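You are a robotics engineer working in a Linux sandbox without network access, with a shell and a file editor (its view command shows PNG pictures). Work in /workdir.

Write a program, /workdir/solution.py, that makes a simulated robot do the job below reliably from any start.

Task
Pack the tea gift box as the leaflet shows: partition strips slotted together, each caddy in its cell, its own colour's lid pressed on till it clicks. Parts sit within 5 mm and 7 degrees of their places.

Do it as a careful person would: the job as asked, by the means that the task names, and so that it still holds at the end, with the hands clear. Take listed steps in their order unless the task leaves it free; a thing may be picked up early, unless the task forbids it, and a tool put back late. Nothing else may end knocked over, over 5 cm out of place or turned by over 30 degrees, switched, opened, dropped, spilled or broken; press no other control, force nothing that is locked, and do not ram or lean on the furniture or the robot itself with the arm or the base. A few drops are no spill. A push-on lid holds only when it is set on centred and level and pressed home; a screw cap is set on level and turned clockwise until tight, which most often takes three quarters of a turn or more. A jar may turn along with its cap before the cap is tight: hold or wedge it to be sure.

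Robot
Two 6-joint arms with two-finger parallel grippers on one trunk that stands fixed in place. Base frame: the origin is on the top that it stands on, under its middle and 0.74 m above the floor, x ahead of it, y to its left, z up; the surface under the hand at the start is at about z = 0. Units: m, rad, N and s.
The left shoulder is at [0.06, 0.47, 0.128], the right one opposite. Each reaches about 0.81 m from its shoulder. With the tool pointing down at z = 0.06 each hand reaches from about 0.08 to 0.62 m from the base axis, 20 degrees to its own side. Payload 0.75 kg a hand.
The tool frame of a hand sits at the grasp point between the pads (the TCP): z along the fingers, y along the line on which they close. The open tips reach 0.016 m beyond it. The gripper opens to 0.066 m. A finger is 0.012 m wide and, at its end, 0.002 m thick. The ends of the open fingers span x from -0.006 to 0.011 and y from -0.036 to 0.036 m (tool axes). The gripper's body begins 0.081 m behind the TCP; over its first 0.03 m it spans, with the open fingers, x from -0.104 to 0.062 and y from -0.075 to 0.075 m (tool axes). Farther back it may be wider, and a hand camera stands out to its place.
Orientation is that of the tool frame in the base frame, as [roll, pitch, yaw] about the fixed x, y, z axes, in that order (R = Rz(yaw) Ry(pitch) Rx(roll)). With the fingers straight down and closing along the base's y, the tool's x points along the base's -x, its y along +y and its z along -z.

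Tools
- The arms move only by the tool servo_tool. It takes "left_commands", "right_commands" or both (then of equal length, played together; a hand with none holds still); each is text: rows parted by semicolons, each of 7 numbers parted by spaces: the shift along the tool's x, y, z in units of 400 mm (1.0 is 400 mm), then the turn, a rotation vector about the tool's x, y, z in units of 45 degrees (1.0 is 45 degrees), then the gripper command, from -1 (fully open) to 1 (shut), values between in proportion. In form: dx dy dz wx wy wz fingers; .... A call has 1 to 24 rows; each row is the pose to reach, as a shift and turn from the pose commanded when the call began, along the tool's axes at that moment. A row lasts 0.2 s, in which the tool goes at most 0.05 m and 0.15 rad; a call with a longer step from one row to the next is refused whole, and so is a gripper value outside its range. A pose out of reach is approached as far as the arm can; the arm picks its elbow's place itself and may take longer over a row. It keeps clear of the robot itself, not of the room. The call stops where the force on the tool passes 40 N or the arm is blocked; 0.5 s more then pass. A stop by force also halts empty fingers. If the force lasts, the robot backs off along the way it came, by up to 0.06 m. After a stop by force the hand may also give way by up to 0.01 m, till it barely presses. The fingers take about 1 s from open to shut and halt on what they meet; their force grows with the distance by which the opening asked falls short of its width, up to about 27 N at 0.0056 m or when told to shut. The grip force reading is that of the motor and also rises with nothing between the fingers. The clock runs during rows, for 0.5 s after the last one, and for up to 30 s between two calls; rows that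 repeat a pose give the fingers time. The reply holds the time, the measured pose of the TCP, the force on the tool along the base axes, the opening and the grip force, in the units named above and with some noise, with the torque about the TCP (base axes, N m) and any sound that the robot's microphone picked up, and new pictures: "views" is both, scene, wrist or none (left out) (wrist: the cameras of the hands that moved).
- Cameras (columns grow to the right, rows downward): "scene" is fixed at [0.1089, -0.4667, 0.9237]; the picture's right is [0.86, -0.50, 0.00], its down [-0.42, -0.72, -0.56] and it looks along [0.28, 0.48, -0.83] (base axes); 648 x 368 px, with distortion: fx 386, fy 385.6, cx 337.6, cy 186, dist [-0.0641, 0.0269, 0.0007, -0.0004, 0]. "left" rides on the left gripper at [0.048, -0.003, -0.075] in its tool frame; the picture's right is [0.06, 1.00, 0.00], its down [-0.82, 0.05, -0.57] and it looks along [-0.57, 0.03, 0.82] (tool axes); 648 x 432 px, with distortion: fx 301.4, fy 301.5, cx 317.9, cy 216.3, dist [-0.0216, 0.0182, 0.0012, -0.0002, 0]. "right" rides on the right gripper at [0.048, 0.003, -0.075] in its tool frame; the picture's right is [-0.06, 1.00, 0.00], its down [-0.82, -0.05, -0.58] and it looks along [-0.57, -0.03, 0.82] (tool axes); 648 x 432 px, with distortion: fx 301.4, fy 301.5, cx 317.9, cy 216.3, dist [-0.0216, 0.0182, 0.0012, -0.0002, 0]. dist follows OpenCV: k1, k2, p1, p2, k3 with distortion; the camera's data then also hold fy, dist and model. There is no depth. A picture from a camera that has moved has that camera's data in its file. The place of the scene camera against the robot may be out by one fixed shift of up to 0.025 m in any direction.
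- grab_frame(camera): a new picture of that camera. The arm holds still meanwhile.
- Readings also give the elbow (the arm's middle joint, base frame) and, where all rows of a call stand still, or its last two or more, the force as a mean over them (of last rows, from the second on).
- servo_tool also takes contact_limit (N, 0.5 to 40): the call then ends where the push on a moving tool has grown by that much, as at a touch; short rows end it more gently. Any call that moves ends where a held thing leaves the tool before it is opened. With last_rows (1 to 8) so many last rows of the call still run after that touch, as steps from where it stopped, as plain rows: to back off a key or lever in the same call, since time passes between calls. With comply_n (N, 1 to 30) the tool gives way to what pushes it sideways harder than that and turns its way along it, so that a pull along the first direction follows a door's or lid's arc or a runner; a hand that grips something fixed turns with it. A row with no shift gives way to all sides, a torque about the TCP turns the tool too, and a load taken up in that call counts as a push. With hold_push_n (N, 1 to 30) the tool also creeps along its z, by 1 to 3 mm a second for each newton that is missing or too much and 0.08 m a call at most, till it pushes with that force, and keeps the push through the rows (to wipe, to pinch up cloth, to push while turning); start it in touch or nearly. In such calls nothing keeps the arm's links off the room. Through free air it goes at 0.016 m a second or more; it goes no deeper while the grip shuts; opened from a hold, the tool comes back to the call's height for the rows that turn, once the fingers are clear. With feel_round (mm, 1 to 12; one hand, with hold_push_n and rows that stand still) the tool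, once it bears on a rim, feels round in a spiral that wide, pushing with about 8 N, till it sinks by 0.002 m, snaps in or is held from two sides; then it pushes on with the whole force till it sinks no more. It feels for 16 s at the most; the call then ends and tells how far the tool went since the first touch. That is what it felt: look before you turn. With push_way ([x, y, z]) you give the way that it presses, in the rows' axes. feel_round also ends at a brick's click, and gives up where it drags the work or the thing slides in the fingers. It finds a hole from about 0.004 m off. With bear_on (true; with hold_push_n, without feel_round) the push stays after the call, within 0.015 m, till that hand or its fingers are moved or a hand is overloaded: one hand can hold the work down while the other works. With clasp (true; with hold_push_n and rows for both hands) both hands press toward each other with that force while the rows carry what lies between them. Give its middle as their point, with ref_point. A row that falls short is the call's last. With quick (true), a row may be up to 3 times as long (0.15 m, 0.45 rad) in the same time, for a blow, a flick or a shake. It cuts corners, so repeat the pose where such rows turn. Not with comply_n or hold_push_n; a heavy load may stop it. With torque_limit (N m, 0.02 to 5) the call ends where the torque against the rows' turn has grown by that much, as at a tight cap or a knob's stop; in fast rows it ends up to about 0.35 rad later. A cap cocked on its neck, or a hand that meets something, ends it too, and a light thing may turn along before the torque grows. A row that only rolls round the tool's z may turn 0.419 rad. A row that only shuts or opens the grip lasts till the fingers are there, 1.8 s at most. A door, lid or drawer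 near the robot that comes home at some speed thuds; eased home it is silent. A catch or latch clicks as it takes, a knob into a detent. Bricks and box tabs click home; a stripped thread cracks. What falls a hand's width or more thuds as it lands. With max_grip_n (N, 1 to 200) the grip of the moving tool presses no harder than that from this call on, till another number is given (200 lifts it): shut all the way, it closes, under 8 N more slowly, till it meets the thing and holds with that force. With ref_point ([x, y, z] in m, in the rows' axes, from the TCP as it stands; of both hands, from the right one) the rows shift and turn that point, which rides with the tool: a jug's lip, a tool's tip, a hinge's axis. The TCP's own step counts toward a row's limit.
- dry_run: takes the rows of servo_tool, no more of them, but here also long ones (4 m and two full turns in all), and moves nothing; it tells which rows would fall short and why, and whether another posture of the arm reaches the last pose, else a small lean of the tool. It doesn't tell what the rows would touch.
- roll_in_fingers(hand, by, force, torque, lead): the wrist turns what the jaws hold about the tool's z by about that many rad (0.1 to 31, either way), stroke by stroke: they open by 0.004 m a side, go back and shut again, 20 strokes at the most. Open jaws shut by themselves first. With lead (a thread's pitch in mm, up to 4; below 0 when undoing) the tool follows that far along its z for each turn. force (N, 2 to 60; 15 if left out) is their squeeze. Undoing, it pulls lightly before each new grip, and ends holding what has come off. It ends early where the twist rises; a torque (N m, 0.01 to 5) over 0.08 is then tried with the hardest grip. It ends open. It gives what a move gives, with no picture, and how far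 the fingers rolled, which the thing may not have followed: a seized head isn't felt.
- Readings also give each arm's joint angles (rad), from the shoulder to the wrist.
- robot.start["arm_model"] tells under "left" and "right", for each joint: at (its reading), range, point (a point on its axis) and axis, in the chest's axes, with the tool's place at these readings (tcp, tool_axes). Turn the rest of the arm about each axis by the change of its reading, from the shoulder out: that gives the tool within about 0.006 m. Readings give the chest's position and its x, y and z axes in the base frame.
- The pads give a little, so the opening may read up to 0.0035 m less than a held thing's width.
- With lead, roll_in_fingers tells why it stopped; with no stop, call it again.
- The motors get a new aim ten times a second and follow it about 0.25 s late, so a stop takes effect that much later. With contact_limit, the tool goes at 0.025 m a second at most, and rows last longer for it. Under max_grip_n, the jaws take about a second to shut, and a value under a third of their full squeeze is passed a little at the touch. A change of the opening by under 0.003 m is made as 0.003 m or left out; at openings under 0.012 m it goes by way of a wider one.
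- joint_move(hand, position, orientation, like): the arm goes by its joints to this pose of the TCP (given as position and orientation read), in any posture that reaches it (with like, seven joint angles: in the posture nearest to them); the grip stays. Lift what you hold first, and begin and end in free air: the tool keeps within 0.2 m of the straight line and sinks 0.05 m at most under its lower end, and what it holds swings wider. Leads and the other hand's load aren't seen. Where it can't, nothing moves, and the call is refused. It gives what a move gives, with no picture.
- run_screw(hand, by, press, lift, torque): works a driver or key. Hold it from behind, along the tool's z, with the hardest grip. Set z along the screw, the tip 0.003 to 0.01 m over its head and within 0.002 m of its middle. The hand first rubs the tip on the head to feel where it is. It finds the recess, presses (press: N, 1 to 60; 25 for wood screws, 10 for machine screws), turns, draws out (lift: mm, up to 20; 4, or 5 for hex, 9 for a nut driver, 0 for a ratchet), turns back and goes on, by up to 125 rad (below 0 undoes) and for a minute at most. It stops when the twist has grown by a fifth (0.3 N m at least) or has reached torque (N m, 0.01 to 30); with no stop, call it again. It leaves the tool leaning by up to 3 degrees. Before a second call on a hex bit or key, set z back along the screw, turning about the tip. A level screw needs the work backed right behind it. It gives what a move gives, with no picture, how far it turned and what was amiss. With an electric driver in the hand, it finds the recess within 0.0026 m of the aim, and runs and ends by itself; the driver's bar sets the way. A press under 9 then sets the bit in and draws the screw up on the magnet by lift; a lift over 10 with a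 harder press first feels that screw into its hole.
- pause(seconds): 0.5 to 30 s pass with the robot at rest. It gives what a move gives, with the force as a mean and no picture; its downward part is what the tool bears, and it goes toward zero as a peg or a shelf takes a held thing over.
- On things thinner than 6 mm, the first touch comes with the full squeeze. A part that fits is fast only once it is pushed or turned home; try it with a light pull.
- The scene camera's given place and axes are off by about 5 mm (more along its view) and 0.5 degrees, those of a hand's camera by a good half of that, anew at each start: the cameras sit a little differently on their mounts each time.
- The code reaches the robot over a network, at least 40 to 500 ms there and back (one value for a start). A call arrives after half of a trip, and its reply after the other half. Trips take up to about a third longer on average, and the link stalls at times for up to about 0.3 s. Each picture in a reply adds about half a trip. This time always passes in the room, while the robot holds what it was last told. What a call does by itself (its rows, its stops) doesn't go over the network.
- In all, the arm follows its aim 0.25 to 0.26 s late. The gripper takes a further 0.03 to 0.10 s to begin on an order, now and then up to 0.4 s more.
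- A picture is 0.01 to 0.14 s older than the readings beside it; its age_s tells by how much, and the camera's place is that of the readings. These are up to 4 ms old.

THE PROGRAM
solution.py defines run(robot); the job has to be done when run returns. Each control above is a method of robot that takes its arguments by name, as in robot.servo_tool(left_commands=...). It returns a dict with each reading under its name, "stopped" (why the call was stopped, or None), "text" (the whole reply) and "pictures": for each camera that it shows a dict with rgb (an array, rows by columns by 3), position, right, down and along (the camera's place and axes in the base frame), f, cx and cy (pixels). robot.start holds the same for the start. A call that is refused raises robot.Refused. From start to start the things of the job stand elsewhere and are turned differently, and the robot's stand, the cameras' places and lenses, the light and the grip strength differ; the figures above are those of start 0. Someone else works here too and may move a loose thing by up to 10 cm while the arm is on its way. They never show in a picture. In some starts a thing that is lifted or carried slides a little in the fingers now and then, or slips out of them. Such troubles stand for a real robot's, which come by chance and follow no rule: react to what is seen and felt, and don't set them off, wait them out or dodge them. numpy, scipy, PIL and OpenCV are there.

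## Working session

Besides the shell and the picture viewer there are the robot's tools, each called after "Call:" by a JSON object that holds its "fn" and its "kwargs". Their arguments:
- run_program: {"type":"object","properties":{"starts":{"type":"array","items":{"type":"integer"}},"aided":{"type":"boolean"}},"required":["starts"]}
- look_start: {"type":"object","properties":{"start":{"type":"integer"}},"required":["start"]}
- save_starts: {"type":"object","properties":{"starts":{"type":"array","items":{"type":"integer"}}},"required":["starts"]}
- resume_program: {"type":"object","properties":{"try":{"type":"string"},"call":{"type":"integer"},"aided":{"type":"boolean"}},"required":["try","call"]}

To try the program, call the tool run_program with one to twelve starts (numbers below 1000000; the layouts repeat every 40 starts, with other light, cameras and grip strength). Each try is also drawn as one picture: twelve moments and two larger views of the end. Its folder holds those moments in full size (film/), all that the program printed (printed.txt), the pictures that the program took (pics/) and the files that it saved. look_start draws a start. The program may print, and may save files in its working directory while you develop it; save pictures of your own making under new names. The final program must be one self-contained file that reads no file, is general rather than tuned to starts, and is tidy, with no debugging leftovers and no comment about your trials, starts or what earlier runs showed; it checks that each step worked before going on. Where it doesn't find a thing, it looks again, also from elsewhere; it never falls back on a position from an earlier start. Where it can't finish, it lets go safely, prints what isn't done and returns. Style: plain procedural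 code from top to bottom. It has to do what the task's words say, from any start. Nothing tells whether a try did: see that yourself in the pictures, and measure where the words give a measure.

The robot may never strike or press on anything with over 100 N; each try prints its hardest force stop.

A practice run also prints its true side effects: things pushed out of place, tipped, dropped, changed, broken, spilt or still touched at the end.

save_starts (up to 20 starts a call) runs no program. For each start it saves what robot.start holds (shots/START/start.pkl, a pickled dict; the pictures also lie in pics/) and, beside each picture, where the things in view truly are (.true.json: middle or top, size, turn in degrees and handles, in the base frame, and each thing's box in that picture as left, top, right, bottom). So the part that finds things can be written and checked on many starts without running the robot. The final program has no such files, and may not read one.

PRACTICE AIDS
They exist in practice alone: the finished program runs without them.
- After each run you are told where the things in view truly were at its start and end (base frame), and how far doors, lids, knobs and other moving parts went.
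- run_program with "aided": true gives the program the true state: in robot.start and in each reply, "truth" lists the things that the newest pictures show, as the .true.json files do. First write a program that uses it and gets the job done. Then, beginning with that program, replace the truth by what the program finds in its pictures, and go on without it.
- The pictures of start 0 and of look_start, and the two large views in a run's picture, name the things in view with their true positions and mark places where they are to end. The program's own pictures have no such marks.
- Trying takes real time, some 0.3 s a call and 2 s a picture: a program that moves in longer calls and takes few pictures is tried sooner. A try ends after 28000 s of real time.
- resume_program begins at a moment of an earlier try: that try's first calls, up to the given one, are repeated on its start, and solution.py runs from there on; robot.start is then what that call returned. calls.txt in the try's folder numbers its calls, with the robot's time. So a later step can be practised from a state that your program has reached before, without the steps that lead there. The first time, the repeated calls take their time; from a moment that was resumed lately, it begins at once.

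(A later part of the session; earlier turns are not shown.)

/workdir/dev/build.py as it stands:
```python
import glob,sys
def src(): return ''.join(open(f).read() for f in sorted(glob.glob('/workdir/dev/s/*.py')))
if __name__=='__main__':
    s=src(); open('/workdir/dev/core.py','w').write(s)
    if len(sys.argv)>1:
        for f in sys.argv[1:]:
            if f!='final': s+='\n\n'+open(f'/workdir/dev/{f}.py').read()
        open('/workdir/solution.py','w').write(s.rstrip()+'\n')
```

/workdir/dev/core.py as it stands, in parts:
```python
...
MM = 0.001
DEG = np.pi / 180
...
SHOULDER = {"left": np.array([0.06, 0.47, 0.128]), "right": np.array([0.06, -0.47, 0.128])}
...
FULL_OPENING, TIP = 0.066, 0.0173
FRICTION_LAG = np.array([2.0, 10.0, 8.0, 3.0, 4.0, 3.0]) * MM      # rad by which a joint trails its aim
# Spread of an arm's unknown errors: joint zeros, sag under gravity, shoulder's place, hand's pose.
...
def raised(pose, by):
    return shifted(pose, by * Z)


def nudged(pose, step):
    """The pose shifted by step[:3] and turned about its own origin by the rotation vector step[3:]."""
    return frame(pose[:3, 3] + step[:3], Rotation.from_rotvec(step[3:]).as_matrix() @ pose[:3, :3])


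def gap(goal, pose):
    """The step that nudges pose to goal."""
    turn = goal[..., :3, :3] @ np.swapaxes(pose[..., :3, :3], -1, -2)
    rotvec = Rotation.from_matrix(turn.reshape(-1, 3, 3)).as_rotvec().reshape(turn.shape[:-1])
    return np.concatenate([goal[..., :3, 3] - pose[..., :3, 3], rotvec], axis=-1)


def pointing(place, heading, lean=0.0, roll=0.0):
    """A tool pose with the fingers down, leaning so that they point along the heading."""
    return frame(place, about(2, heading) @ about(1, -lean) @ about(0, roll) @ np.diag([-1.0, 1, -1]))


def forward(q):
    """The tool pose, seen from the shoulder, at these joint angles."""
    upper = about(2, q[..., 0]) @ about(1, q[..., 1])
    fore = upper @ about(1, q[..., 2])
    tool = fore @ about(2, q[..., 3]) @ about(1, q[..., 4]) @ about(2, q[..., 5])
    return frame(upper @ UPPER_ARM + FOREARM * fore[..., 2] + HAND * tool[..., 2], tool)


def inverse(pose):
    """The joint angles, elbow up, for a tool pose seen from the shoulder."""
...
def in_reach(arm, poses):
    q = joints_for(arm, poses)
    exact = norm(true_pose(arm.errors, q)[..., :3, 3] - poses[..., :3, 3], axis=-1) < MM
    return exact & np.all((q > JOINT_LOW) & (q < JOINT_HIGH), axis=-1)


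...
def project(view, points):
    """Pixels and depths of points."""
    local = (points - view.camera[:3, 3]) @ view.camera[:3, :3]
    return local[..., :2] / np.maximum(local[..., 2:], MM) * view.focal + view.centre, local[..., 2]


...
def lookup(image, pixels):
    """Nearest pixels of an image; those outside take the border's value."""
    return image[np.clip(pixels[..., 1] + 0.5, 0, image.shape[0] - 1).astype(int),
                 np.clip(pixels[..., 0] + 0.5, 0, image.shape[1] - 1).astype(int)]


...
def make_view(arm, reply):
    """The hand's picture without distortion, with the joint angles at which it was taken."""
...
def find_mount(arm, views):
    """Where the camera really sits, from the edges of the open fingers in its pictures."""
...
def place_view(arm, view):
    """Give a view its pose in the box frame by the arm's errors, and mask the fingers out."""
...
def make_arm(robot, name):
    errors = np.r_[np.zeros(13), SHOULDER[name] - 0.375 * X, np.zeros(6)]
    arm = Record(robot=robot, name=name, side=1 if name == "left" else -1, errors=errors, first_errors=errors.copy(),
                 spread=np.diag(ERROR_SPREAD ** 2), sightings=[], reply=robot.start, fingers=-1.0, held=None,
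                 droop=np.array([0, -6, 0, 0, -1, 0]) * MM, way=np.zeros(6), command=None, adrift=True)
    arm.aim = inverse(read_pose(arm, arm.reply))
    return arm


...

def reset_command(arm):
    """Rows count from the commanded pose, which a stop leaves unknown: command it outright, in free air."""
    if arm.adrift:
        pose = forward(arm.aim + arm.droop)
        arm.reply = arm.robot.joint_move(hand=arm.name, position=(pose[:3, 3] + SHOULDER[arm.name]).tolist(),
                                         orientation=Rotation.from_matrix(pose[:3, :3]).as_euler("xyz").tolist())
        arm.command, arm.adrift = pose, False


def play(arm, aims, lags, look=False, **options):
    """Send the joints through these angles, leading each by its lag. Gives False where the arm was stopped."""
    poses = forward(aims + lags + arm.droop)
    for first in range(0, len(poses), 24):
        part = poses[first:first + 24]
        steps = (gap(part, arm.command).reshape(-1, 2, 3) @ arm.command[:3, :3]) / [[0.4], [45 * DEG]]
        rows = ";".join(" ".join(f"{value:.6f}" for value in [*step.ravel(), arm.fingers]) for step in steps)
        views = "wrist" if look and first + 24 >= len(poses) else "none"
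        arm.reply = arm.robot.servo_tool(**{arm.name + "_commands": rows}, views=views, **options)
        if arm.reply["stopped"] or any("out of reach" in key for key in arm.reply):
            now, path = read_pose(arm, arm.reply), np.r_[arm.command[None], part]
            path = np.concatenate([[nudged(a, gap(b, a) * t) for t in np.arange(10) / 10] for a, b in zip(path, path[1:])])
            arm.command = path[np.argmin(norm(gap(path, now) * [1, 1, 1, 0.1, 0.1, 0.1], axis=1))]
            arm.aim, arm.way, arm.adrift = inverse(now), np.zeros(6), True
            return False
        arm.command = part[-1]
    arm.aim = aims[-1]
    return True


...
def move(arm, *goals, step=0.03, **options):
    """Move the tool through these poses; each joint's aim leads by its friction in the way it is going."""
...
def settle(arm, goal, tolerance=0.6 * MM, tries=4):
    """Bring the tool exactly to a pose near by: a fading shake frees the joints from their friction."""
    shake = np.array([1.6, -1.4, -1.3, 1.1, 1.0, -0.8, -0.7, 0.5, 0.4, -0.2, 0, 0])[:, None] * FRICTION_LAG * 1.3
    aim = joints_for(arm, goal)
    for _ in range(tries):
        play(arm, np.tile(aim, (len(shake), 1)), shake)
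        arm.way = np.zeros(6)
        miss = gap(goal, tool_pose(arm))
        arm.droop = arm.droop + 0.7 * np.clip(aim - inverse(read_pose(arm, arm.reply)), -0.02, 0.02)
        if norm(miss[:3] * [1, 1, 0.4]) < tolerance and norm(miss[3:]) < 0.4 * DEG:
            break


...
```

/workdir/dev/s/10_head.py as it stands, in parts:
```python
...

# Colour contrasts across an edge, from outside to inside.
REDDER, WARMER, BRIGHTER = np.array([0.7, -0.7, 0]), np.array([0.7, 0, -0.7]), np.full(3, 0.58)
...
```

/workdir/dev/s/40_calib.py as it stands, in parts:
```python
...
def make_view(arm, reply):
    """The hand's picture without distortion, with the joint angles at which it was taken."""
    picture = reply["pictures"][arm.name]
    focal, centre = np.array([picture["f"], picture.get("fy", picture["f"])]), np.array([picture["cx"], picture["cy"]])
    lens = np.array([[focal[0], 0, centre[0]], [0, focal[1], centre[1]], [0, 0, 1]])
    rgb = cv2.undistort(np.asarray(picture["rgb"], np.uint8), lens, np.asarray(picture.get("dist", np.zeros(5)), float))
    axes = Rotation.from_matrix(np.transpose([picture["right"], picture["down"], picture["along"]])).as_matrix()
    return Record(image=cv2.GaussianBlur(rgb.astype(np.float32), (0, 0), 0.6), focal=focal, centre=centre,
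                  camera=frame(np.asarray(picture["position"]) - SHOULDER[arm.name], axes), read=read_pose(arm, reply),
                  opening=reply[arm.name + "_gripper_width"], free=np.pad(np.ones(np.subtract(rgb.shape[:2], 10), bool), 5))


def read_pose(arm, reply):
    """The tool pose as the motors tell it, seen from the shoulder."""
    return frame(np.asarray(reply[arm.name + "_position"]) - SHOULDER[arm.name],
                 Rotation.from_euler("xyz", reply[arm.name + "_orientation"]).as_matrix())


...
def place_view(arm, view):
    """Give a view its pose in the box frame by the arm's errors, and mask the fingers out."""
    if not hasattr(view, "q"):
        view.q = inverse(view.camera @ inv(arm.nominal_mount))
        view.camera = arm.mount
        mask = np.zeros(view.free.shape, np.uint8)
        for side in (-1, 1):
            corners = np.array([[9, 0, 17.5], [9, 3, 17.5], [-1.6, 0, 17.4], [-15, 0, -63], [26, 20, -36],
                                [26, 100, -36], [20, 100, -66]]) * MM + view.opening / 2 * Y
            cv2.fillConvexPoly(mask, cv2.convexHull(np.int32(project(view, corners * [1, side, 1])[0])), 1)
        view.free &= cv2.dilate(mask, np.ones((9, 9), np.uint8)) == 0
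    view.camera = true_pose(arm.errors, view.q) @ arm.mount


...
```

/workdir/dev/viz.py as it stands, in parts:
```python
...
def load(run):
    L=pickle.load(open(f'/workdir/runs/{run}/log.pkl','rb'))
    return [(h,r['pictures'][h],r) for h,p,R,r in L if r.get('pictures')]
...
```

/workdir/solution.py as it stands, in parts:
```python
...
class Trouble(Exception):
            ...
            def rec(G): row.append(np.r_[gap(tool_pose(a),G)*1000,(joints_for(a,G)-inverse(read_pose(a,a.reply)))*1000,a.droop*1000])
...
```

Call:
{"fn": "run_program", "kwargs": {"starts": [1,2], "aided": true}}

```text
start 1: the program ran to its end; ended at 472 s after 186 calls; force stops 0; side effects: none; picture: runs/010_start1/film.png
truly, at the start (base frame, m): long partition strip middle [0.497, -0.05, 0.031], turned -90.0 degrees; short partition strip middle [0.234, -0.05, 0.031], turned -90.0 degrees; short partition strip middle [0.272, -0.05, 0.031], turned -90.0 degrees; short partition strip middle [0.31, -0.05, 0.031], turned -90.0 degrees; tea caddy middle [0.355, 0.193, 0.043], turned 21.0 degrees; tea caddy middle [0.192, 0.129, 0.038], turned -10.0 degrees; tea caddy middle [0.402, 0.296, 0.043], turned 69.0 degrees; tea caddy middle [0.474, 0.134, 0.043], turned -84.0 degrees; tea caddy middle [0.515, 0.209, 0.043], turned -114.0 degrees; tea caddy middle [0.372, 0.12, 0.043], turned -78.0 degrees; tea caddy middle [0.099, 0.197, 0.035], turned 62.0 degrees; tea caddy middle [0.255, 0.366, 0.035], turned -135.0 degrees; red caddy lid middle [0.369, -0.235, 0.016], turned 93.0 degrees; orange caddy lid middle [0.224, -0.389, 0.016], turned 111.0 degrees; green caddy lid middle [0.454, -0.329, 0.016], turned -143.0 degrees; white caddy lid middle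 [0.115, -0.153, 0.008], turned 9.0 degrees
truly, at the end (base frame, m): long partition strip middle [0.497, -0.05, 0.031], turned -90.0 degrees; short partition strip middle [0.272, -0.05, 0.031], turned -90.0 degrees; short partition strip middle [0.31, -0.05, 0.031], turned -90.0 degrees; tea caddy middle [0.355, 0.193, 0.043], turned 21.0 degrees; tea caddy middle [0.192, 0.129, 0.038], turned -10.0 degrees; tea caddy middle [0.402, 0.296, 0.043], turned 69.0 degrees; tea caddy middle [0.474, 0.134, 0.043], turned -84.0 degrees; tea caddy middle [0.515, 0.209, 0.043], turned -114.0 degrees; tea caddy middle [0.372, 0.12, 0.043], turned -78.0 degrees; tea caddy middle [0.099, 0.197, 0.035], turned 62.0 degrees; tea caddy middle [0.255, 0.366, 0.035], turned -135.0 degrees; red caddy lid middle [0.369, -0.235, 0.016], turned 93.0 degrees; orange caddy lid middle [0.224, -0.389, 0.016], turned 111.0 degrees; green caddy lid middle [0.454, -0.329, 0.016], turned -143.0 degrees; white caddy lid middle [0.115, -0.153, 0.008], turned 9.0 degrees; blue caddy lid middle [0.422, -0.423, 0.016], turned 13.0 degrees
[-0.   0.   0.7  0.6 -1.1  0.2] [0.7 0.8 3.4 7.5 4.7 2.4] [ 0.1  2.5 -1.7 -0.6  1.7  0.3] [1.8 6.5 7.5 3.4 5.9 2.7]
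[ 0.  -0.1 -1.3 -1.4  1.1  0.4] [0.9 0.8 5.2 9.6 6.2 3.4] [ 0.1 -1.3 -1.3 -0.2  1.1  0.4] [1.8 8.9 3.8 3.4 4.8 3.4]
[-0.3 -0.1 -2.  -0.3  2.4  0.3] [0.9 1.1 4.4 8.2 5.8 3. ] [ 0.4 -2.2 -2.1 -0.2  0.9  0.6] [1.  5.2 5.  2.5 3.8 3.3]
[ 0.2  0.1  0.1 -0.1 -0.2 -0.7] [0.5 0.4 1.5 2.9 2.4 2. ] [-0.4 -0.   0.3  0.4  0.1 -1. ] [0.8 2.2 2.9 2.8 2.6 2.8]
[-0.1  0.1  0.3  0.3  0.1  0.2] [0.4 0.5 0.9 2.4 2.4 2.1] [-0.2  0.3  0.4 -0.7 -0.7  0.1] [0.9 1.7 3.8 2.5 3.7 3. ]
[ 0.  -0.1  0.1  0.3 -0.3  0.2] [0.5 0.4 1.1 2.3 2.1 2.5] [ 0.3 -0.2  0.9  0.4 -0.7  0.5] [1.  2.1 3.3 1.8 3.8 3. ]
[-0.  -0.3  0.3 -1.7 -1.2  0.8] [0.5 0.6 2.1 3.4 2.1 2.9] [ 0.1  2.3 -3.1  0.4  2.8  0.7] [0.9 2.  6.9 2.2 6.3 3.3]
[-0.1 -0.3  0.6 -1.9 -1.3  1.1] [0.5 0.5 1.1 3.7 2.2 3.3] [ 0.2  3.2 -3.8  0.4  3.2  1.1] [0.9 2.9 5.7 2.5 5.8 4. ]
[[ -0.3 -15.  -11.4  -2.5   0.1   2.4]
 [ -0.4 -20.6 -10.5  -0.3  -0.6   1. ]
 [  0.5 -18.9  -6.5  -2.4  -3.3   0.4]
 [  1.1 -19.6  -3.2  -2.   -8.3   3.1]
 [  0.7 -20.2  -6.8  -0.7  -1.7  -0.7]
 [ -0.8 -24.5  -2.8  -0.5  -4.3  -1. ]
 [  0.3 -19.1  -8.    1.1  -1.6  -3.4]
 [ -0.1 -21.8  -5.   -2.5  -7.9  -1. ]
 [  0.5 -18.6  -3.8  -2.7  -1.7  -1.7]
 [  0.8 -20.7  -3.5  -2.2  -4.8   2. ]
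 [  1.8 -20.5  -2.9  -1.7  -6.3   1.1]
 [  1.4 -17.1  -6.6  -0.6  -3.5  -1.6]
 [  0.4 -22.7 -10.4   2.    0.8   0.6]
 [ -0.9 -18.   -8.5   2.   -3.8   0.3]
 [ -1.2 -19.6  -6.5   5.3  -3.5  -3.7]
 [  0.3 -20.5  -9.    1.4   0.1   0.6]
 [ -0.8 -18.4  -6.3   1.4  -4.1  -3.1]
 [ -0.7 -17.   -9.4   2.2   1.7   1.2]
 [  0.2 -19.7  -7.1   1.7   0.9  -4.1]
 [  0.4 -20.9  -3.8   0.2  -1.6   0.2]]

start 2: the program ran to its end; ended at 468 s after 186 calls; force stops 0; side effects: none; picture: runs/010_start2/film.png
truly, at the start (base frame, m): long partition strip middle [0.497, -0.05, 0.031], turned -90.0 degrees; short partition strip middle [0.234, -0.05, 0.031], turned -90.0 degrees; short partition strip middle [0.272, -0.05, 0.031], turned -90.0 degrees; short partition strip middle [0.31, -0.05, 0.031], turned -90.0 degrees; tea caddy middle [0.372, 0.196, 0.043], turned -102.0 degrees; tea caddy middle [0.175, 0.115, 0.023], turned -93.0 degrees; tea caddy middle [0.375, 0.305, 0.043], turned -81.0 degrees; tea caddy middle [0.452, 0.12, 0.043], turned -102.0 degrees; tea caddy middle [0.49, 0.19, 0.043], turned -26.0 degrees; tea caddy middle [0.372, 0.12, 0.043], turned -78.0 degrees; tea caddy middle [0.284, 0.212, 0.043], turned -124.0 degrees; tea caddy middle [0.276, 0.365, 0.035], turned 85.0 degrees; red caddy lid middle [0.372, -0.22, 0.016], turned -90.0 degrees; orange caddy lid middle [0.265, -0.387, 0.016], turned -169.0 degrees; yellow caddy lid middle [0.214, -0.28, 0.015], turned -160.0 degrees; green caddy lid middle [0.479, -0.283, 0.016], turned -89.0 degrees
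truly, at the end (base frame, m): long partition strip middle [0.497, -0.05, 0.031], turned -90.0 degrees; short partition strip middle [0.234, -0.05, 0.031], turned -90.0 degrees; short partition strip middle [0.272, -0.05, 0.031], turned -90.0 degrees; short partition strip middle [0.31, -0.05, 0.031], turned -90.0 degrees; tea caddy middle [0.372, 0.196, 0.043], turned -102.0 degrees; tea caddy middle [0.175, 0.115, 0.023], turned -93.0 degrees; tea caddy middle [0.375, 0.305, 0.043], turned -81.0 degrees; tea caddy middle [0.452, 0.12, 0.043], turned -102.0 degrees; tea caddy middle [0.49, 0.19, 0.043], turned -26.0 degrees; tea caddy middle [0.372, 0.12, 0.043], turned -78.0 degrees; tea caddy middle [0.284, 0.212, 0.043], turned -124.0 degrees; tea caddy middle [0.276, 0.365, 0.035], turned 85.0 degrees; red caddy lid middle [0.372, -0.22, 0.016], turned -90.0 degrees; orange caddy lid middle [0.265, -0.387, 0.016], turned -169.0 degrees; yellow caddy lid middle [0.214, -0.28, 0.015], turned -160.0 degrees; green caddy lid middle [0.479, -0.283, 0.016], turned -89.0 degrees
[-0.   0.   0.9  0.9 -0.3  0.5] [1.1 1.1 2.8 6.  4.1 3.4] [ 0.   1.7  0.  -1.5  0.3  0.6] [ 1.8  6.2 10.7  2.7  7.2  3.8]
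[ 0.   0.   0.  -1.7  1.1  0.2] [0.9 1.1 5.4 8.8 6.5 2.6] [ 0.   0.2  0.4 -0.2 -0.6  0.3] [1.5 8.4 6.  2.9 5.5 3. ]
[ 0.  -0.1 -1.7 -0.5  2.2 -0.5] [0.6 1.1 4.2 7.2 5.4 2.6] [-0.  -2.3 -1.1  0.2 -0.5 -0.6] [1.5 5.5 4.8 2.4 3.8 3.3]
[-0.1 -0.2  0.3  0.7 -0.6 -0.3] [0.7 1.  1.8 4.6 3.8 2.5] [ 0.5  0.2  0.7 -0.4  0.6  0.3] [1.4 2.7 3.3 3.  3.2 2.8]
[ 0.   0.1  0.2 -0.8 -0.3 -0.3] [0.9 0.8 1.2 2.5 3.  2.9] [-0.4  0.4 -0.3 -0.   0.  -0.5] [1.4 2.4 4.5 2.7 3.8 3.5]
[-0.   0.2 -0.2  0.8  0.4  0.8] [0.6 0.7 1.9 2.4 2.7 2.3] [-0.2 -0.2 -0.1  0.1 -0.5  0.5] [1.  2.6 5.5 1.8 5.3 3.1]
[ 0.1  0.1  1.4  0.5 -2.3 -0.3] [0.4 0.5 1.4 4.  1.9 2.6] [ 0.1  3.2 -0.9 -0.4  1.2 -0.2] [0.7 2.  4.6 2.5 4.2 2.9]
[ 0.2  0.   1.8  0.5 -3.  -0.3] [0.6 0.6 1.3 5.  2.3 3.1] [ 0.2  4.  -1.3 -0.3  2.2  0. ] [0.7 2.5 5.1 2.3 4.8 2.9]
[[ -0.6 -13.8 -13.1  -1.8   1.8  -2.3]
 [  1.2 -19.2  -6.7   1.6  -3.5   0.2]
 [  0.6 -20.4  -3.   -3.   -8.2   1.7]
 [  0.5 -20.2  -6.6   1.2  -2.3  -0.2]
 [ -0.  -24.   -9.3   0.1   0.1   2.6]
 [ -1.6 -18.7  -8.4   0.7  -3.3   0.5]
 [ -1.4 -18.8  -5.6   3.   -4.4  -2. ]
 [ -0.7 -19.3  -8.   -0.7  -2.4  -2.1]
 [ -2.6 -20.3  -4.3   0.   -4.4  -4. ]
 [ -0.8 -21.6  -5.6  -3.   -1.9  -0.8]
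 [ -1.3 -17.3 -12.7   2.   -4.4   0.6]
 [ -0.1 -18.1  -8.4  -0.2  -2.1   1.7]
 [  0.8 -20.  -16.4   1.7   0.3  -0.3]
 [ -0.6 -20.  -11.1   1.5   1.5  -0.7]
 [ -1.9 -16.1  -8.2   3.7  -2.1  -3. ]
 [ -0.2 -21.6 -10.3   0.4   4.5  -0.7]
 [ -0.4 -19.3  -9.5  -0.5  -1.4   1. ]
 [ -1.3 -21.6  -4.9   1.7   0.9  -0.1]
 [ -1.  -15.4  -8.3  -0.5  -0.8   3.1]
 [  0.2 -18.3  -5.4   1.2  -3.8  -2.9]]
```

```bash
cd /workdir/dev; cat > x_move.py <<'EOF'
def run(robot):
    import pickle
    rng=np.random.default_rng(1); D=[]
    arms=[make_arm(robot,h) for h in SHOULDER]
    shake = np.array([1.6, -1.4, -1.3, 1.1, 1.0, -0.8, -0.7, 0.5, 0.4, -0.2, 0, 0])[:, None] * FRICTION_LAG * 1.3
    for a in arms:
        a.command=read_pose(a,a.reply); D.append((a.name,'start',a.command))
        move(a,pointing([-.12,a.side*.3,.25],-a.side*.7))
    for a in arms:
      for phase in (0,1):
        if phase:
            a.adrift=True; reset_command(a); D.append((a.name,'jm',a.command,read_pose(a,a.reply)))
        for k in range(22 if phase==0 else 14):
            while True:
                b=-a.side*rng.uniform(0,1.4); r=rng.uniform(.2,.6)
                p=a.errors[13:16]*[1,1,0]+[r*np.cos(b),r*np.sin(b),rng.uniform(.14,.2)]
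                T=pointing(p,b+rng.uniform(-1,1),rng.choice([0,10,20])*DEG)
                if in_reach(a,raised(T,.02)) and p[0]<.12: break
            move(a,T); m1=inverse(read_pose(a,a.reply)); c1=a.command; w=a.way
            play(a, np.tile(a.aim, (len(shake), 1)), shake); a.way=np.zeros(6)
            D.append((a.name,phase,a.command,inverse(read_pose(a,a.reply)),c1,m1,w))
        move(a,pointing([-.12,a.side*.3,.25],-a.side*.7))
    pickle.dump(D,open('D.pkl','wb'))
EOF
python build.py x_move
```

```text
(no output)
```

Call:
{"fn": "run_program", "kwargs": {"starts": [1,2], "aided": true}}

```text
start 1: the program ran to its end; ended at 460 s after 153 calls; force stops 0; side effects: none; picture: runs/011_start1/film.png
truly, at the start (base frame, m): long partition strip middle [0.497, -0.05, 0.031], turned -90.0 degrees; short partition strip middle [0.234, -0.05, 0.031], turned -90.0 degrees; short partition strip middle [0.272, -0.05, 0.031], turned -90.0 degrees; short partition strip middle [0.31, -0.05, 0.031], turned -90.0 degrees; tea caddy middle [0.355, 0.193, 0.043], turned 21.0 degrees; tea caddy middle [0.192, 0.129, 0.038], turned -10.0 degrees; tea caddy middle [0.402, 0.296, 0.043], turned 69.0 degrees; tea caddy middle [0.474, 0.134, 0.043], turned -84.0 degrees; tea caddy middle [0.515, 0.209, 0.043], turned -114.0 degrees; tea caddy middle [0.372, 0.12, 0.043], turned -78.0 degrees; tea caddy middle [0.099, 0.197, 0.035], turned 62.0 degrees; tea caddy middle [0.255, 0.366, 0.035], turned -135.0 degrees; red caddy lid middle [0.369, -0.235, 0.016], turned 93.0 degrees; orange caddy lid middle [0.224, -0.389, 0.016], turned 111.0 degrees; green caddy lid middle [0.454, -0.329, 0.016], turned -143.0 degrees; white caddy lid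 middle [0.115, -0.153, 0.008], turned 9.0 degrees
truly, at the end (base frame, m): long partition strip middle [0.497, -0.05, 0.031], turned -90.0 degrees; short partition strip middle [0.272, -0.05, 0.031], turned -90.0 degrees; short partition strip middle [0.31, -0.05, 0.031], turned -90.0 degrees; tea caddy middle [0.355, 0.193, 0.043], turned 21.0 degrees; tea caddy middle [0.192, 0.129, 0.038], turned -10.0 degrees; tea caddy middle [0.402, 0.296, 0.043], turned 69.0 degrees; tea caddy middle [0.474, 0.134, 0.043], turned -84.0 degrees; tea caddy middle [0.515, 0.209, 0.043], turned -114.0 degrees; tea caddy middle [0.372, 0.12, 0.043], turned -78.0 degrees; tea caddy middle [0.099, 0.197, 0.035], turned 62.0 degrees; tea caddy middle [0.255, 0.366, 0.035], turned -135.0 degrees; red caddy lid middle [0.369, -0.235, 0.016], turned 93.0 degrees; orange caddy lid middle [0.224, -0.389, 0.016], turned 111.0 degrees; green caddy lid middle [0.454, -0.329, 0.016], turned -143.0 degrees; white caddy lid middle [0.115, -0.153, 0.008], turned 9.0 degrees; blue caddy lid middle [0.422, -0.423, 0.016], turned 13.0 degrees

start 2: the program ran to its end; ended at 457 s after 153 calls; force stops 0; side effects: none; picture: runs/011_start2/film.png
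truly, at the start (base frame, m): long partition strip middle [0.497, -0.05, 0.031], turned -90.0 degrees; short partition strip middle [0.234, -0.05, 0.031], turned -90.0 degrees; short partition strip middle [0.272, -0.05, 0.031], turned -90.0 degrees; short partition strip middle [0.31, -0.05, 0.031], turned -90.0 degrees; tea caddy middle [0.372, 0.196, 0.043], turned -102.0 degrees; tea caddy middle [0.175, 0.115, 0.023], turned -93.0 degrees; tea caddy middle [0.375, 0.305, 0.043], turned -81.0 degrees; tea caddy middle [0.452, 0.12, 0.043], turned -102.0 degrees; tea caddy middle [0.49, 0.19, 0.043], turned -26.0 degrees; tea caddy middle [0.372, 0.12, 0.043], turned -78.0 degrees; tea caddy middle [0.284, 0.212, 0.043], turned -124.0 degrees; tea caddy middle [0.276, 0.365, 0.035], turned 85.0 degrees; red caddy lid middle [0.372, -0.22, 0.016], turned -90.0 degrees; orange caddy lid middle [0.265, -0.387, 0.016], turned -169.0 degrees; yellow caddy lid middle [0.214, -0.28, 0.015], turned -160.0 degrees; green caddy lid middle [0.479, -0.283, 0.016], turned -89.0 degrees
truly, at the end (base frame, m): long partition strip middle [0.497, -0.05, 0.031], turned -90.0 degrees; short partition strip middle [0.234, -0.05, 0.031], turned -90.0 degrees; short partition strip middle [0.272, -0.05, 0.031], turned -90.0 degrees; short partition strip middle [0.31, -0.05, 0.031], turned -90.0 degrees; tea caddy middle [0.372, 0.196, 0.043], turned -102.0 degrees; tea caddy middle [0.175, 0.115, 0.023], turned -93.0 degrees; tea caddy middle [0.375, 0.305, 0.043], turned -81.0 degrees; tea caddy middle [0.452, 0.12, 0.043], turned -102.0 degrees; tea caddy middle [0.49, 0.19, 0.043], turned -26.0 degrees; tea caddy middle [0.372, 0.12, 0.043], turned -78.0 degrees; tea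 caddy middle [0.284, 0.212, 0.043], turned -124.0 degrees; tea caddy middle [0.276, 0.365, 0.035], turned 85.0 degrees; red caddy lid middle [0.372, -0.22, 0.016], turned -90.0 degrees; orange caddy lid middle [0.265, -0.387, 0.016], turned -169.0 degrees; yellow caddy lid middle [0.214, -0.28, 0.015], turned -160.0 degrees; green caddy lid middle [0.479, -0.283, 0.016], turned -89.0 degrees
```

```bash
cd /workdir/dev; cat > t_lag.py <<'EOF'
from core import *
import pickle,glob
from scipy.optimize import least_squares
np.set_printoptions(linewidth=200,suppress=True,precision=1)
for f in sorted(glob.glob('/workdir/runs/011*/D.pkl')):
    D=pickle.load(open(f,'rb'))
    for h in SHOULDER:
        d=[x for x in D if x[0]==h and x[1] in(0,1)]; st=[x for x in D if x[0]==h and x[1]=='start'][0][2]; jm=[x for x in D if x[0]==h and x[1]=='jm'][0]
        ph=np.array([x[1] for x in d]);C=np.array([x[2] for x in d]);q=np.array([x[3] for x in d])
        u=np.sin(q[:,1]+.2);fo=np.sin(q[:,1]+q[:,2])
        def lag(x,C=C,q=q):
            E=[nudged(st,x[:6]/1000)@inv(st),nudged(jm[2],x[6:12]/1000)@inv(jm[2])]
            l=(inverse(np.array([E[p]@c for p,c in zip(ph,C)]))-q)*1000
            l[:,1]-=x[12]*u+x[13]*fo; l[:,2]-=x[14]*fo; l[:,4]-=x[15]; return l
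        s=least_squares(lambda x:(lag(x)/[1.2,2,3,2.5,3,2.5]).ravel(),np.zeros(16)); x=s.x; sd=np.sqrt(np.diag(inv(s.jac.T@s.jac)))
        print(h,'E0',x[:6],'E1',x[6:12],'droop',x[12:],'res',lag(x).std(0),'\n   sd',sd)
        print('   start->down',gap(pointing(st[:3,3],0),st)*1000,' jm meas-cmd',gap(jm[3],jm[2])*1000)
        l=lag(x,np.array([x[4] for x in d]),np.array([x[5] for x in d]));w=np.array([x[6] for x in d]); print('   half',(l*w).mean(0),(l-w*(l*w).mean(0)).std(0),(l-w*(l*w).mean(0)).mean(0))
EOF
python t_lag.py
```

```text
left E0 [ -0.2   0.2   6.3 -14.2 -10.3  -0.5] E1 [-0.1  0.1 -0.8  1.3  0.4  1.1] droop [-14.1 -10.1  -5.7  -2.4] res [0.9 2.1 2.3 1.8 2.3 2.1] 
   sd [0.1 0.1 0.5 0.7 0.7 0.5 0.2 0.1 0.6 0.8 0.9 0.6 1.1 0.7 1.5 1.8]
   start->down [  0.    0.    0.  -12.6  -9.    5.6]  jm meas-cmd [-0.7  1.3 -2.1  4.3  5.5 -1.6]
   half [ 2.  10.   7.2  3.   3.9  4.1] [2.5 3.8 3.3 3.2 3.1 3.9] [ 0.8  1.9 -1.1 -0.9  0.9  1. ]
right E0 [  0.2   0.1   6.4  15.2 -12.3  -1.1] E1 [-0.   0.  -1.1 -1.   1.8  0.8] droop [-14.1  -9.6  -5.5  -2.8] res [1.1 1.8 1.4 2.2 2.1 2.4] 
   sd [0.2 0.1 0.7 0.7 0.7 0.4 0.2 0.1 0.7 0.8 0.9 0.6 1.2 0.7 2.  2.2]
   start->down [ 0.   0.   0.  12.6 -9.  -5.6]  jm meas-cmd [-0.8 -1.3 -3.1 -6.2  6.6 -2.4]
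   half [ 1.5 10.1  7.6  2.   4.2  4.1] [2.1 4.1 3.5 2.7 3.3 2.7] [-0.2  1.7 -1.5  0.6  0.9 -0.8]
left E0 [ -0.2  -0.3  10.2 -16.8 -14.   -1.1] E1 [0.  0.1 1.6 0.5 0.6 0.6] droop [-11.7 -12.7 -13.5   4.1] res [1.8 2.4 2.1 2.3 2.5 3.2] 
   sd [0.1 0.1 0.5 0.7 0.7 0.5 0.2 0.1 0.5 0.8 0.9 0.6 1.1 0.7 1.5 1.8]
   start->down [  0.    0.    0.  -13.6 -10.    3.7]  jm meas-cmd [-0.6  0.4 -2.8  4.7  7.8  0.4]
   half [ 2.1 11.1  9.7  2.1  4.4  1.7] [2.5 4.1 4.5 2.7 4.3 4.8] [-0.   2.3 -0.6 -0.5  0.5  0. ]
right E0 [ -0.2  -0.3   5.9  14.3 -11.   -1.4] E1 [-0.2  0.3 -1.5 -1.9  1.8  1.2] droop [-13.9  -8.2  -6.7  -3. ] res [1.5 2.4 2.7 2.3 2.3 3.3] 
   sd [0.1 0.1 0.7 0.7 0.7 0.4 0.2 0.1 0.7 0.8 0.9 0.6 1.2 0.7 2.  2.2]
   start->down [ 0.   0.   0.  10.6 -9.  -7.6]  jm meas-cmd [-0.3 -0.8 -1.1 -2.7  5.5  1.6]
   half [ 1.2 10.   8.1  2.4  3.1  3.4] [2.7 4.5 4.5 2.7 4.  3.5] [ 0.2  1.3  0.1 -0.  -0.3 -0.8]
```

```bash
cd /workdir/dev; python - <<'EOF'
s=open('s/50_move.py').read()
s=s.replace("droop=np.array([0, -6, 0, 0, -1, 0]) * MM,","trim=np.zeros(6),")
s=s.replace("forward(arm.aim + arm.droop)","forward(arm.aim + droop(arm, arm.aim))").replace("forward(aims + lags + arm.droop)","forward(aims + lags + droop(arm, aims))").replace("arm.droop = arm.droop + 0.7","arm.trim = arm.trim + 0.7")
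s=s.replace('''def reset_command(arm):''','''def droop(arm, q):
    """What a joint's aim needs on top to hold the arm up against gravity."""
    upper, fore = np.sin(q[..., 1:2] + 0.2), np.sin(q[..., 1:2] + q[..., 2:3])
    return arm.trim - (upper * [0, 14, 0, 0, 0, 0] + fore * [0, 11, 6, 0, 2, 0]) * MM


def reset_command(arm):''')
open('s/50_move.py','w').write(s)
s=open('s/10_head.py').read()
s=s.replace("[2.0, 10.0, 8.0, 3.0, 4.0, 3.0]","[2.0, 10.0, 8.0, 2.5, 4.0, 3.5]")
open('s/10_head.py','w').write(s)
EOF
python build.py; cat > t_cov.py <<'EOF'
from core import *
import pickle,itertools
np.set_printoptions(linewidth=200,suppress=True,precision=2)
L=pickle.load(open('/workdir/runs/005_start10/log.pkl','rb'));h='left'
arm=Record(name=h,errors=np.r_[np.zeros(13),SHOULDER[h],np.zeros(6)])
Vs=[make_view(arm,r) for hh,p,R,r in L if hh==h and r.get('pictures')][:4]
find_mount(arm,Vs);V=Vs[0];place_view(arm,V)
im=V.image[...,::-1].copy();im[~V.free]*=[1,.6,1.6];cv2.imwrite('/workdir/tmp/a.png',im)
x,y=np.meshgrid(np.arange(.02,.63,.02),np.arange(0.0,.52,.02),indexing='ij')
ok=(np.hypot(x-.06,y-.47)>.12)&(np.hypot(x,y)>.08)
G=np.stack([x,y,0*x],-1)[ok]
ring=np.array([[.025*np.cos(a),.025*np.sin(a),z] for a in np.arange(6)*np.pi/3 for z in (0.015,.075)])
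def cov(c):
    T=pointing(np.array(c[:3]),c[3]*DEG,c[4]*DEG)
    if not in_reach(arm,raised(T,.015)): return None
    V.camera=T@arm.mount;p,d=project(V,G[:,None]+ring)
    return (lookup(V.free,p).mean(1)>.9)&(norm(G-V.camera[:3,3],axis=1)<.46)
base=[(0.33,.05,.19,0,-5),(.38,.13,.17,-80,15),(.21,.03,.17,0,10),(.36,.04,.15,-40,25)]
cnt=sum(cov(c).astype(int) for c in base)
C=[(c,cov(c)) for c in itertools.product(np.arange(.1,.55,.05),np.arange(.1,.5,.05),[.22,.27,.32],[0,-45,-90,-135,45,90],[-20,0,20])]
C=[(c,v) for c,v in C if v is not None and np.hypot(c[0]-.06,c[1]-.47)>.2 and np.hypot(c[0],c[1])>.22 and c[0]<.51]
for k in range(9):
    c,v=max(C,key=lambda cv:(cv[1]*.3**cnt).sum());cnt=cnt+v;print(np.round(c,2),(cnt==0).sum(),(cnt==1).sum(),(cnt==2).sum(),len(cnt))
M=np.full(x.shape,-1);M[ok]=cnt
for r in M[::-1,::-1]: print(''.join(' ' if v<0 else str(min(v,9)) for v in r))
EOF
python t_cov.py
```

```text
[  0.3    0.3    0.27   0.   -20.  ] 318 314 59 736
[   0.2     0.25    0.27 -135.    -20.  ] 172 404 112 736
[  0.35   0.4    0.27   0.   -20.  ] 78 394 199 736
[  0.1    0.25   0.27 -45.   -20.  ] 29 318 295 736
[  0.5    0.4    0.27 -90.   -20.  ] 15 208 347 736
[  0.1    0.25   0.27 -90.   -20.  ] 12 129 330 736
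[   0.4     0.45    0.27 -135.    -20.  ] 4 86 296 736
[  0.35   0.2    0.27   0.   -20.  ] 3 52 219 736
[  0.4    0.35   0.27   0.   -20.  ] 1 39 183 736
22232233222223443311111111
33332333335433333322221111
33334333554443333332222111
23344456555554323332222111
13445554555554334432333222
12555544555544333553332222
13555544455543334553332223
23355544455443334354322224
23355544445433333344422244
23335544444433332345334344
13335444343333333345444444
13333444433333343323433344
12333444433334433322333334
23443344444345656521233332
14443345554455555333332222
23443335556455664444432222
23554446666556664433343333
12343344556556643222233222
23554444566556653333344422
22243333555344332222244331
22222223444343334434443331
22223233444433222343322222
01111322333322233333333322
     332332333333333333333
      32222333333333333332
       1222233333333332222
        222233333333222222
        22222333322222222 
        222223332222222   
        12222332222222    
        11221122222222    [ WARN:0@0.433] global loadsave.cpp:1063 imwrite_ Unsupported depth image for selected encoder is fallbacked to CV_8U.
```

View /workdir/tmp/a.png

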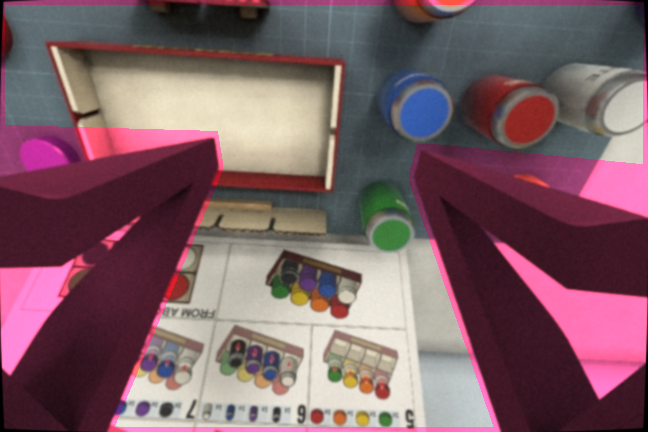

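```bash
cd /workdir/dev; df -h /workdir | tail -1; du -sh /workdir/runs; ls ../runs/009_start0/pics | head -20; tail -8 ../runs/009_start0/calls.txt | cut -c1-200
python - <<'EOF'
s=open('s/40_calib.py').read()
s=s.replace('''            corners = np.array([[9, 0, 17.5], [9, 3, 17.5], [-1.6, 0, 17.4], [-15, 0, -63], [26, 20, -36],
                                [26, 100, -36], [20, 100, -66]]) * MM + view.opening / 2 * Y
            cv2.fillConvexPoly(mask, cv2.convexHull(np.int32(project(view, corners * [1, side, 1])[0])), 1)''','''            corners = np.array([[-15, 0, -63], [-1.6, 0, 17.4], [9, 0, 17.5], [9, 3, 17.5], [25, 17, -36],
                                [27, 100, -36], [20, 100, -66]]) * MM + view.opening / 2 * Y
            cv2.fillPoly(mask, [np.int32(project(view, corners * [1, side, 1])[0])], 1)''')
s=s.replace('''    rgb = cv2.undistort(np.asarray(picture["rgb"], np.uint8), lens, np.asarray(picture.get("dist", np.zeros(5)), float))
''','''    rgb, bent = np.asarray(picture["rgb"], np.uint8), np.asarray(picture.get("dist", np.zeros(5)), float)
    maps = cv2.initUndistortRectifyMap(lens, bent, None, lens, rgb.shape[1::-1], cv2.CV_32FC1)
    rgb = cv2.remap(rgb.astype(np.float32), *maps, cv2.INTER_LINEAR, borderMode=cv2.BORDER_REPLICATE)
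    free = cv2.remap(np.pad(np.ones(np.subtract(rgb.shape[:2], 8), np.uint8), 4), *maps, cv2.INTER_NEAREST) > 0
''').replace("cv2.GaussianBlur(rgb.astype(np.float32), (0, 0), 0.6)","cv2.GaussianBlur(rgb, (0, 0), 0.6)").replace('''free=np.pad(np.ones(np.subtract(rgb.shape[:2], 10), bool), 5))''','free=free)')
open('s/40_calib.py','w').write(s)
s=open('s/10_head.py').read()
s=s.replace('''# Colour contrasts''','''# Where the left hand takes its pictures (base frame: x, y, z, heading, lean); the right hand's are mirrored.
BOX_STANDS = [(0.33, 0.05, 0.19, 0, -5), (0.21, 0.03, 0.17, 0, 10), (0.36, 0.04, 0.15, -40, 25), (0.38, 0.13, 0.17, -80, 15)]
TABLE_STANDS = [(0.50, 0.40, 0.27, -90, -20), (0.40, 0.45, 0.27, -135, -20), (0.35, 0.40, 0.27, 0, -20),
                (0.45, 0.29, 0.22, 0, -8), (0.35, 0.20, 0.27, 0, -20), (0.28, 0.30, 0.27, 0, -20),
                (0.20, 0.25, 0.27, -135, -20), (0.10, 0.25, 0.27, -90, -20), (0.12, 0.25, 0.27, -45, -20)]
REST_STAND = (0.24, 0.33, 0.22, -38, 0)

# Colour contrasts''')
open('s/10_head.py','w').write(s)
EOF
cat > rec.py <<'EOF'
import pickle,traceback
class Rec:
    def __init__(s,robot):
        s.r=robot; s.Refused=robot.Refused; s.start=robot.start; s.f=open('rec.pkl','wb'); s.n=0; s.dump('start',{},robot.start)
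    def dump(s,name,kw,r):
        r=dict(r)
        if r.get('pictures'): r['pictures']={k:{a:b for a,b in v.items() if a!='rgb'} for k,v in r['pictures'].items()}
        pickle.dump((name,kw,r),s.f); s.f.flush()
    def __getattr__(s,name):
        def f(**kw):
            r=getattr(s.r,name)(**kw); s.n+=1; s.dump(name,kw,r); return r
        return f
def load(run):
    import glob,cv2,json,numpy as np
    d=glob.glob(f'/workdir/runs/{run}*')[0] if '/' not in run else run
    f=open(d+'/rec.pkl','rb'); L=[]
    while True:
        try: L.append(pickle.load(f))
        except Exception: break
    files={c:sorted(glob.glob(d+f'/pics/*_{c}.png')) for c in ('left','right','scene')}
    for k,(n,kw,r) in enumerate(L):
        for c,p in (r.get('pictures') or {}).items():
            if files[c]: p['file']=files[c].pop(0)
    return L
def withrgb(r):
    import cv2
    r=dict(r)
    if r.get('pictures'): r['pictures']={c:{**p,'rgb':cv2.imread(p['file'])[:,:,::-1].copy()} for c,p in r['pictures'].items() if 'file' in p}
    return r
EOF
cat > x_survey.py <<'EOF'
def stand_pose(arm, stand):
    x, y, z, heading, lean = stand
    return pointing(np.array([x, arm.side * y, z]) - SHOULDER[arm.name] + arm.errors[13:16], arm.side * heading * DEG, lean * DEG)

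def run(robot):
    import sys; sys.path.insert(0,'/workdir/dev'); import rec
    robot=rec.Rec(robot)
    arms=[make_arm(robot,h) for h in SHOULDER]
    for a in arms:
        reset_command(a); move(a,stand_pose(a,REST_STAND))
    for a in arms:
        for s in BOX_STANDS+TABLE_STANDS:
            if not move(a,stand_pose(a,s),step=.04,look=True): print(a.name,s,a.reply['stopped'],[k for k in a.reply if 'reach' in k])
        move(a,stand_pose(a,REST_STAND))
EOF
python build.py x_survey
```

```text
/dev/vda        252G  1.7G   80G   3% /
149M	/workdir/runs
000_left.json
000_left.png
000_right.json
000_right.png
000_scene.json
000_scene.png
171_right.json
171_right.png
172_right.json
172_right.png
173_right.json
173_right.png
174_right.json
174_right.png
175_right.json
175_right.png
176_right.json
176_right.png
135 261.3 s servo_tool
136 263.2 s servo_tool
137 266.2 s servo_tool
138 269.6 s servo_tool
139 271.5 s servo_tool
140 273.0 s servo_tool
141 275.0 s servo_tool
142 277.3 s servo_tool
```

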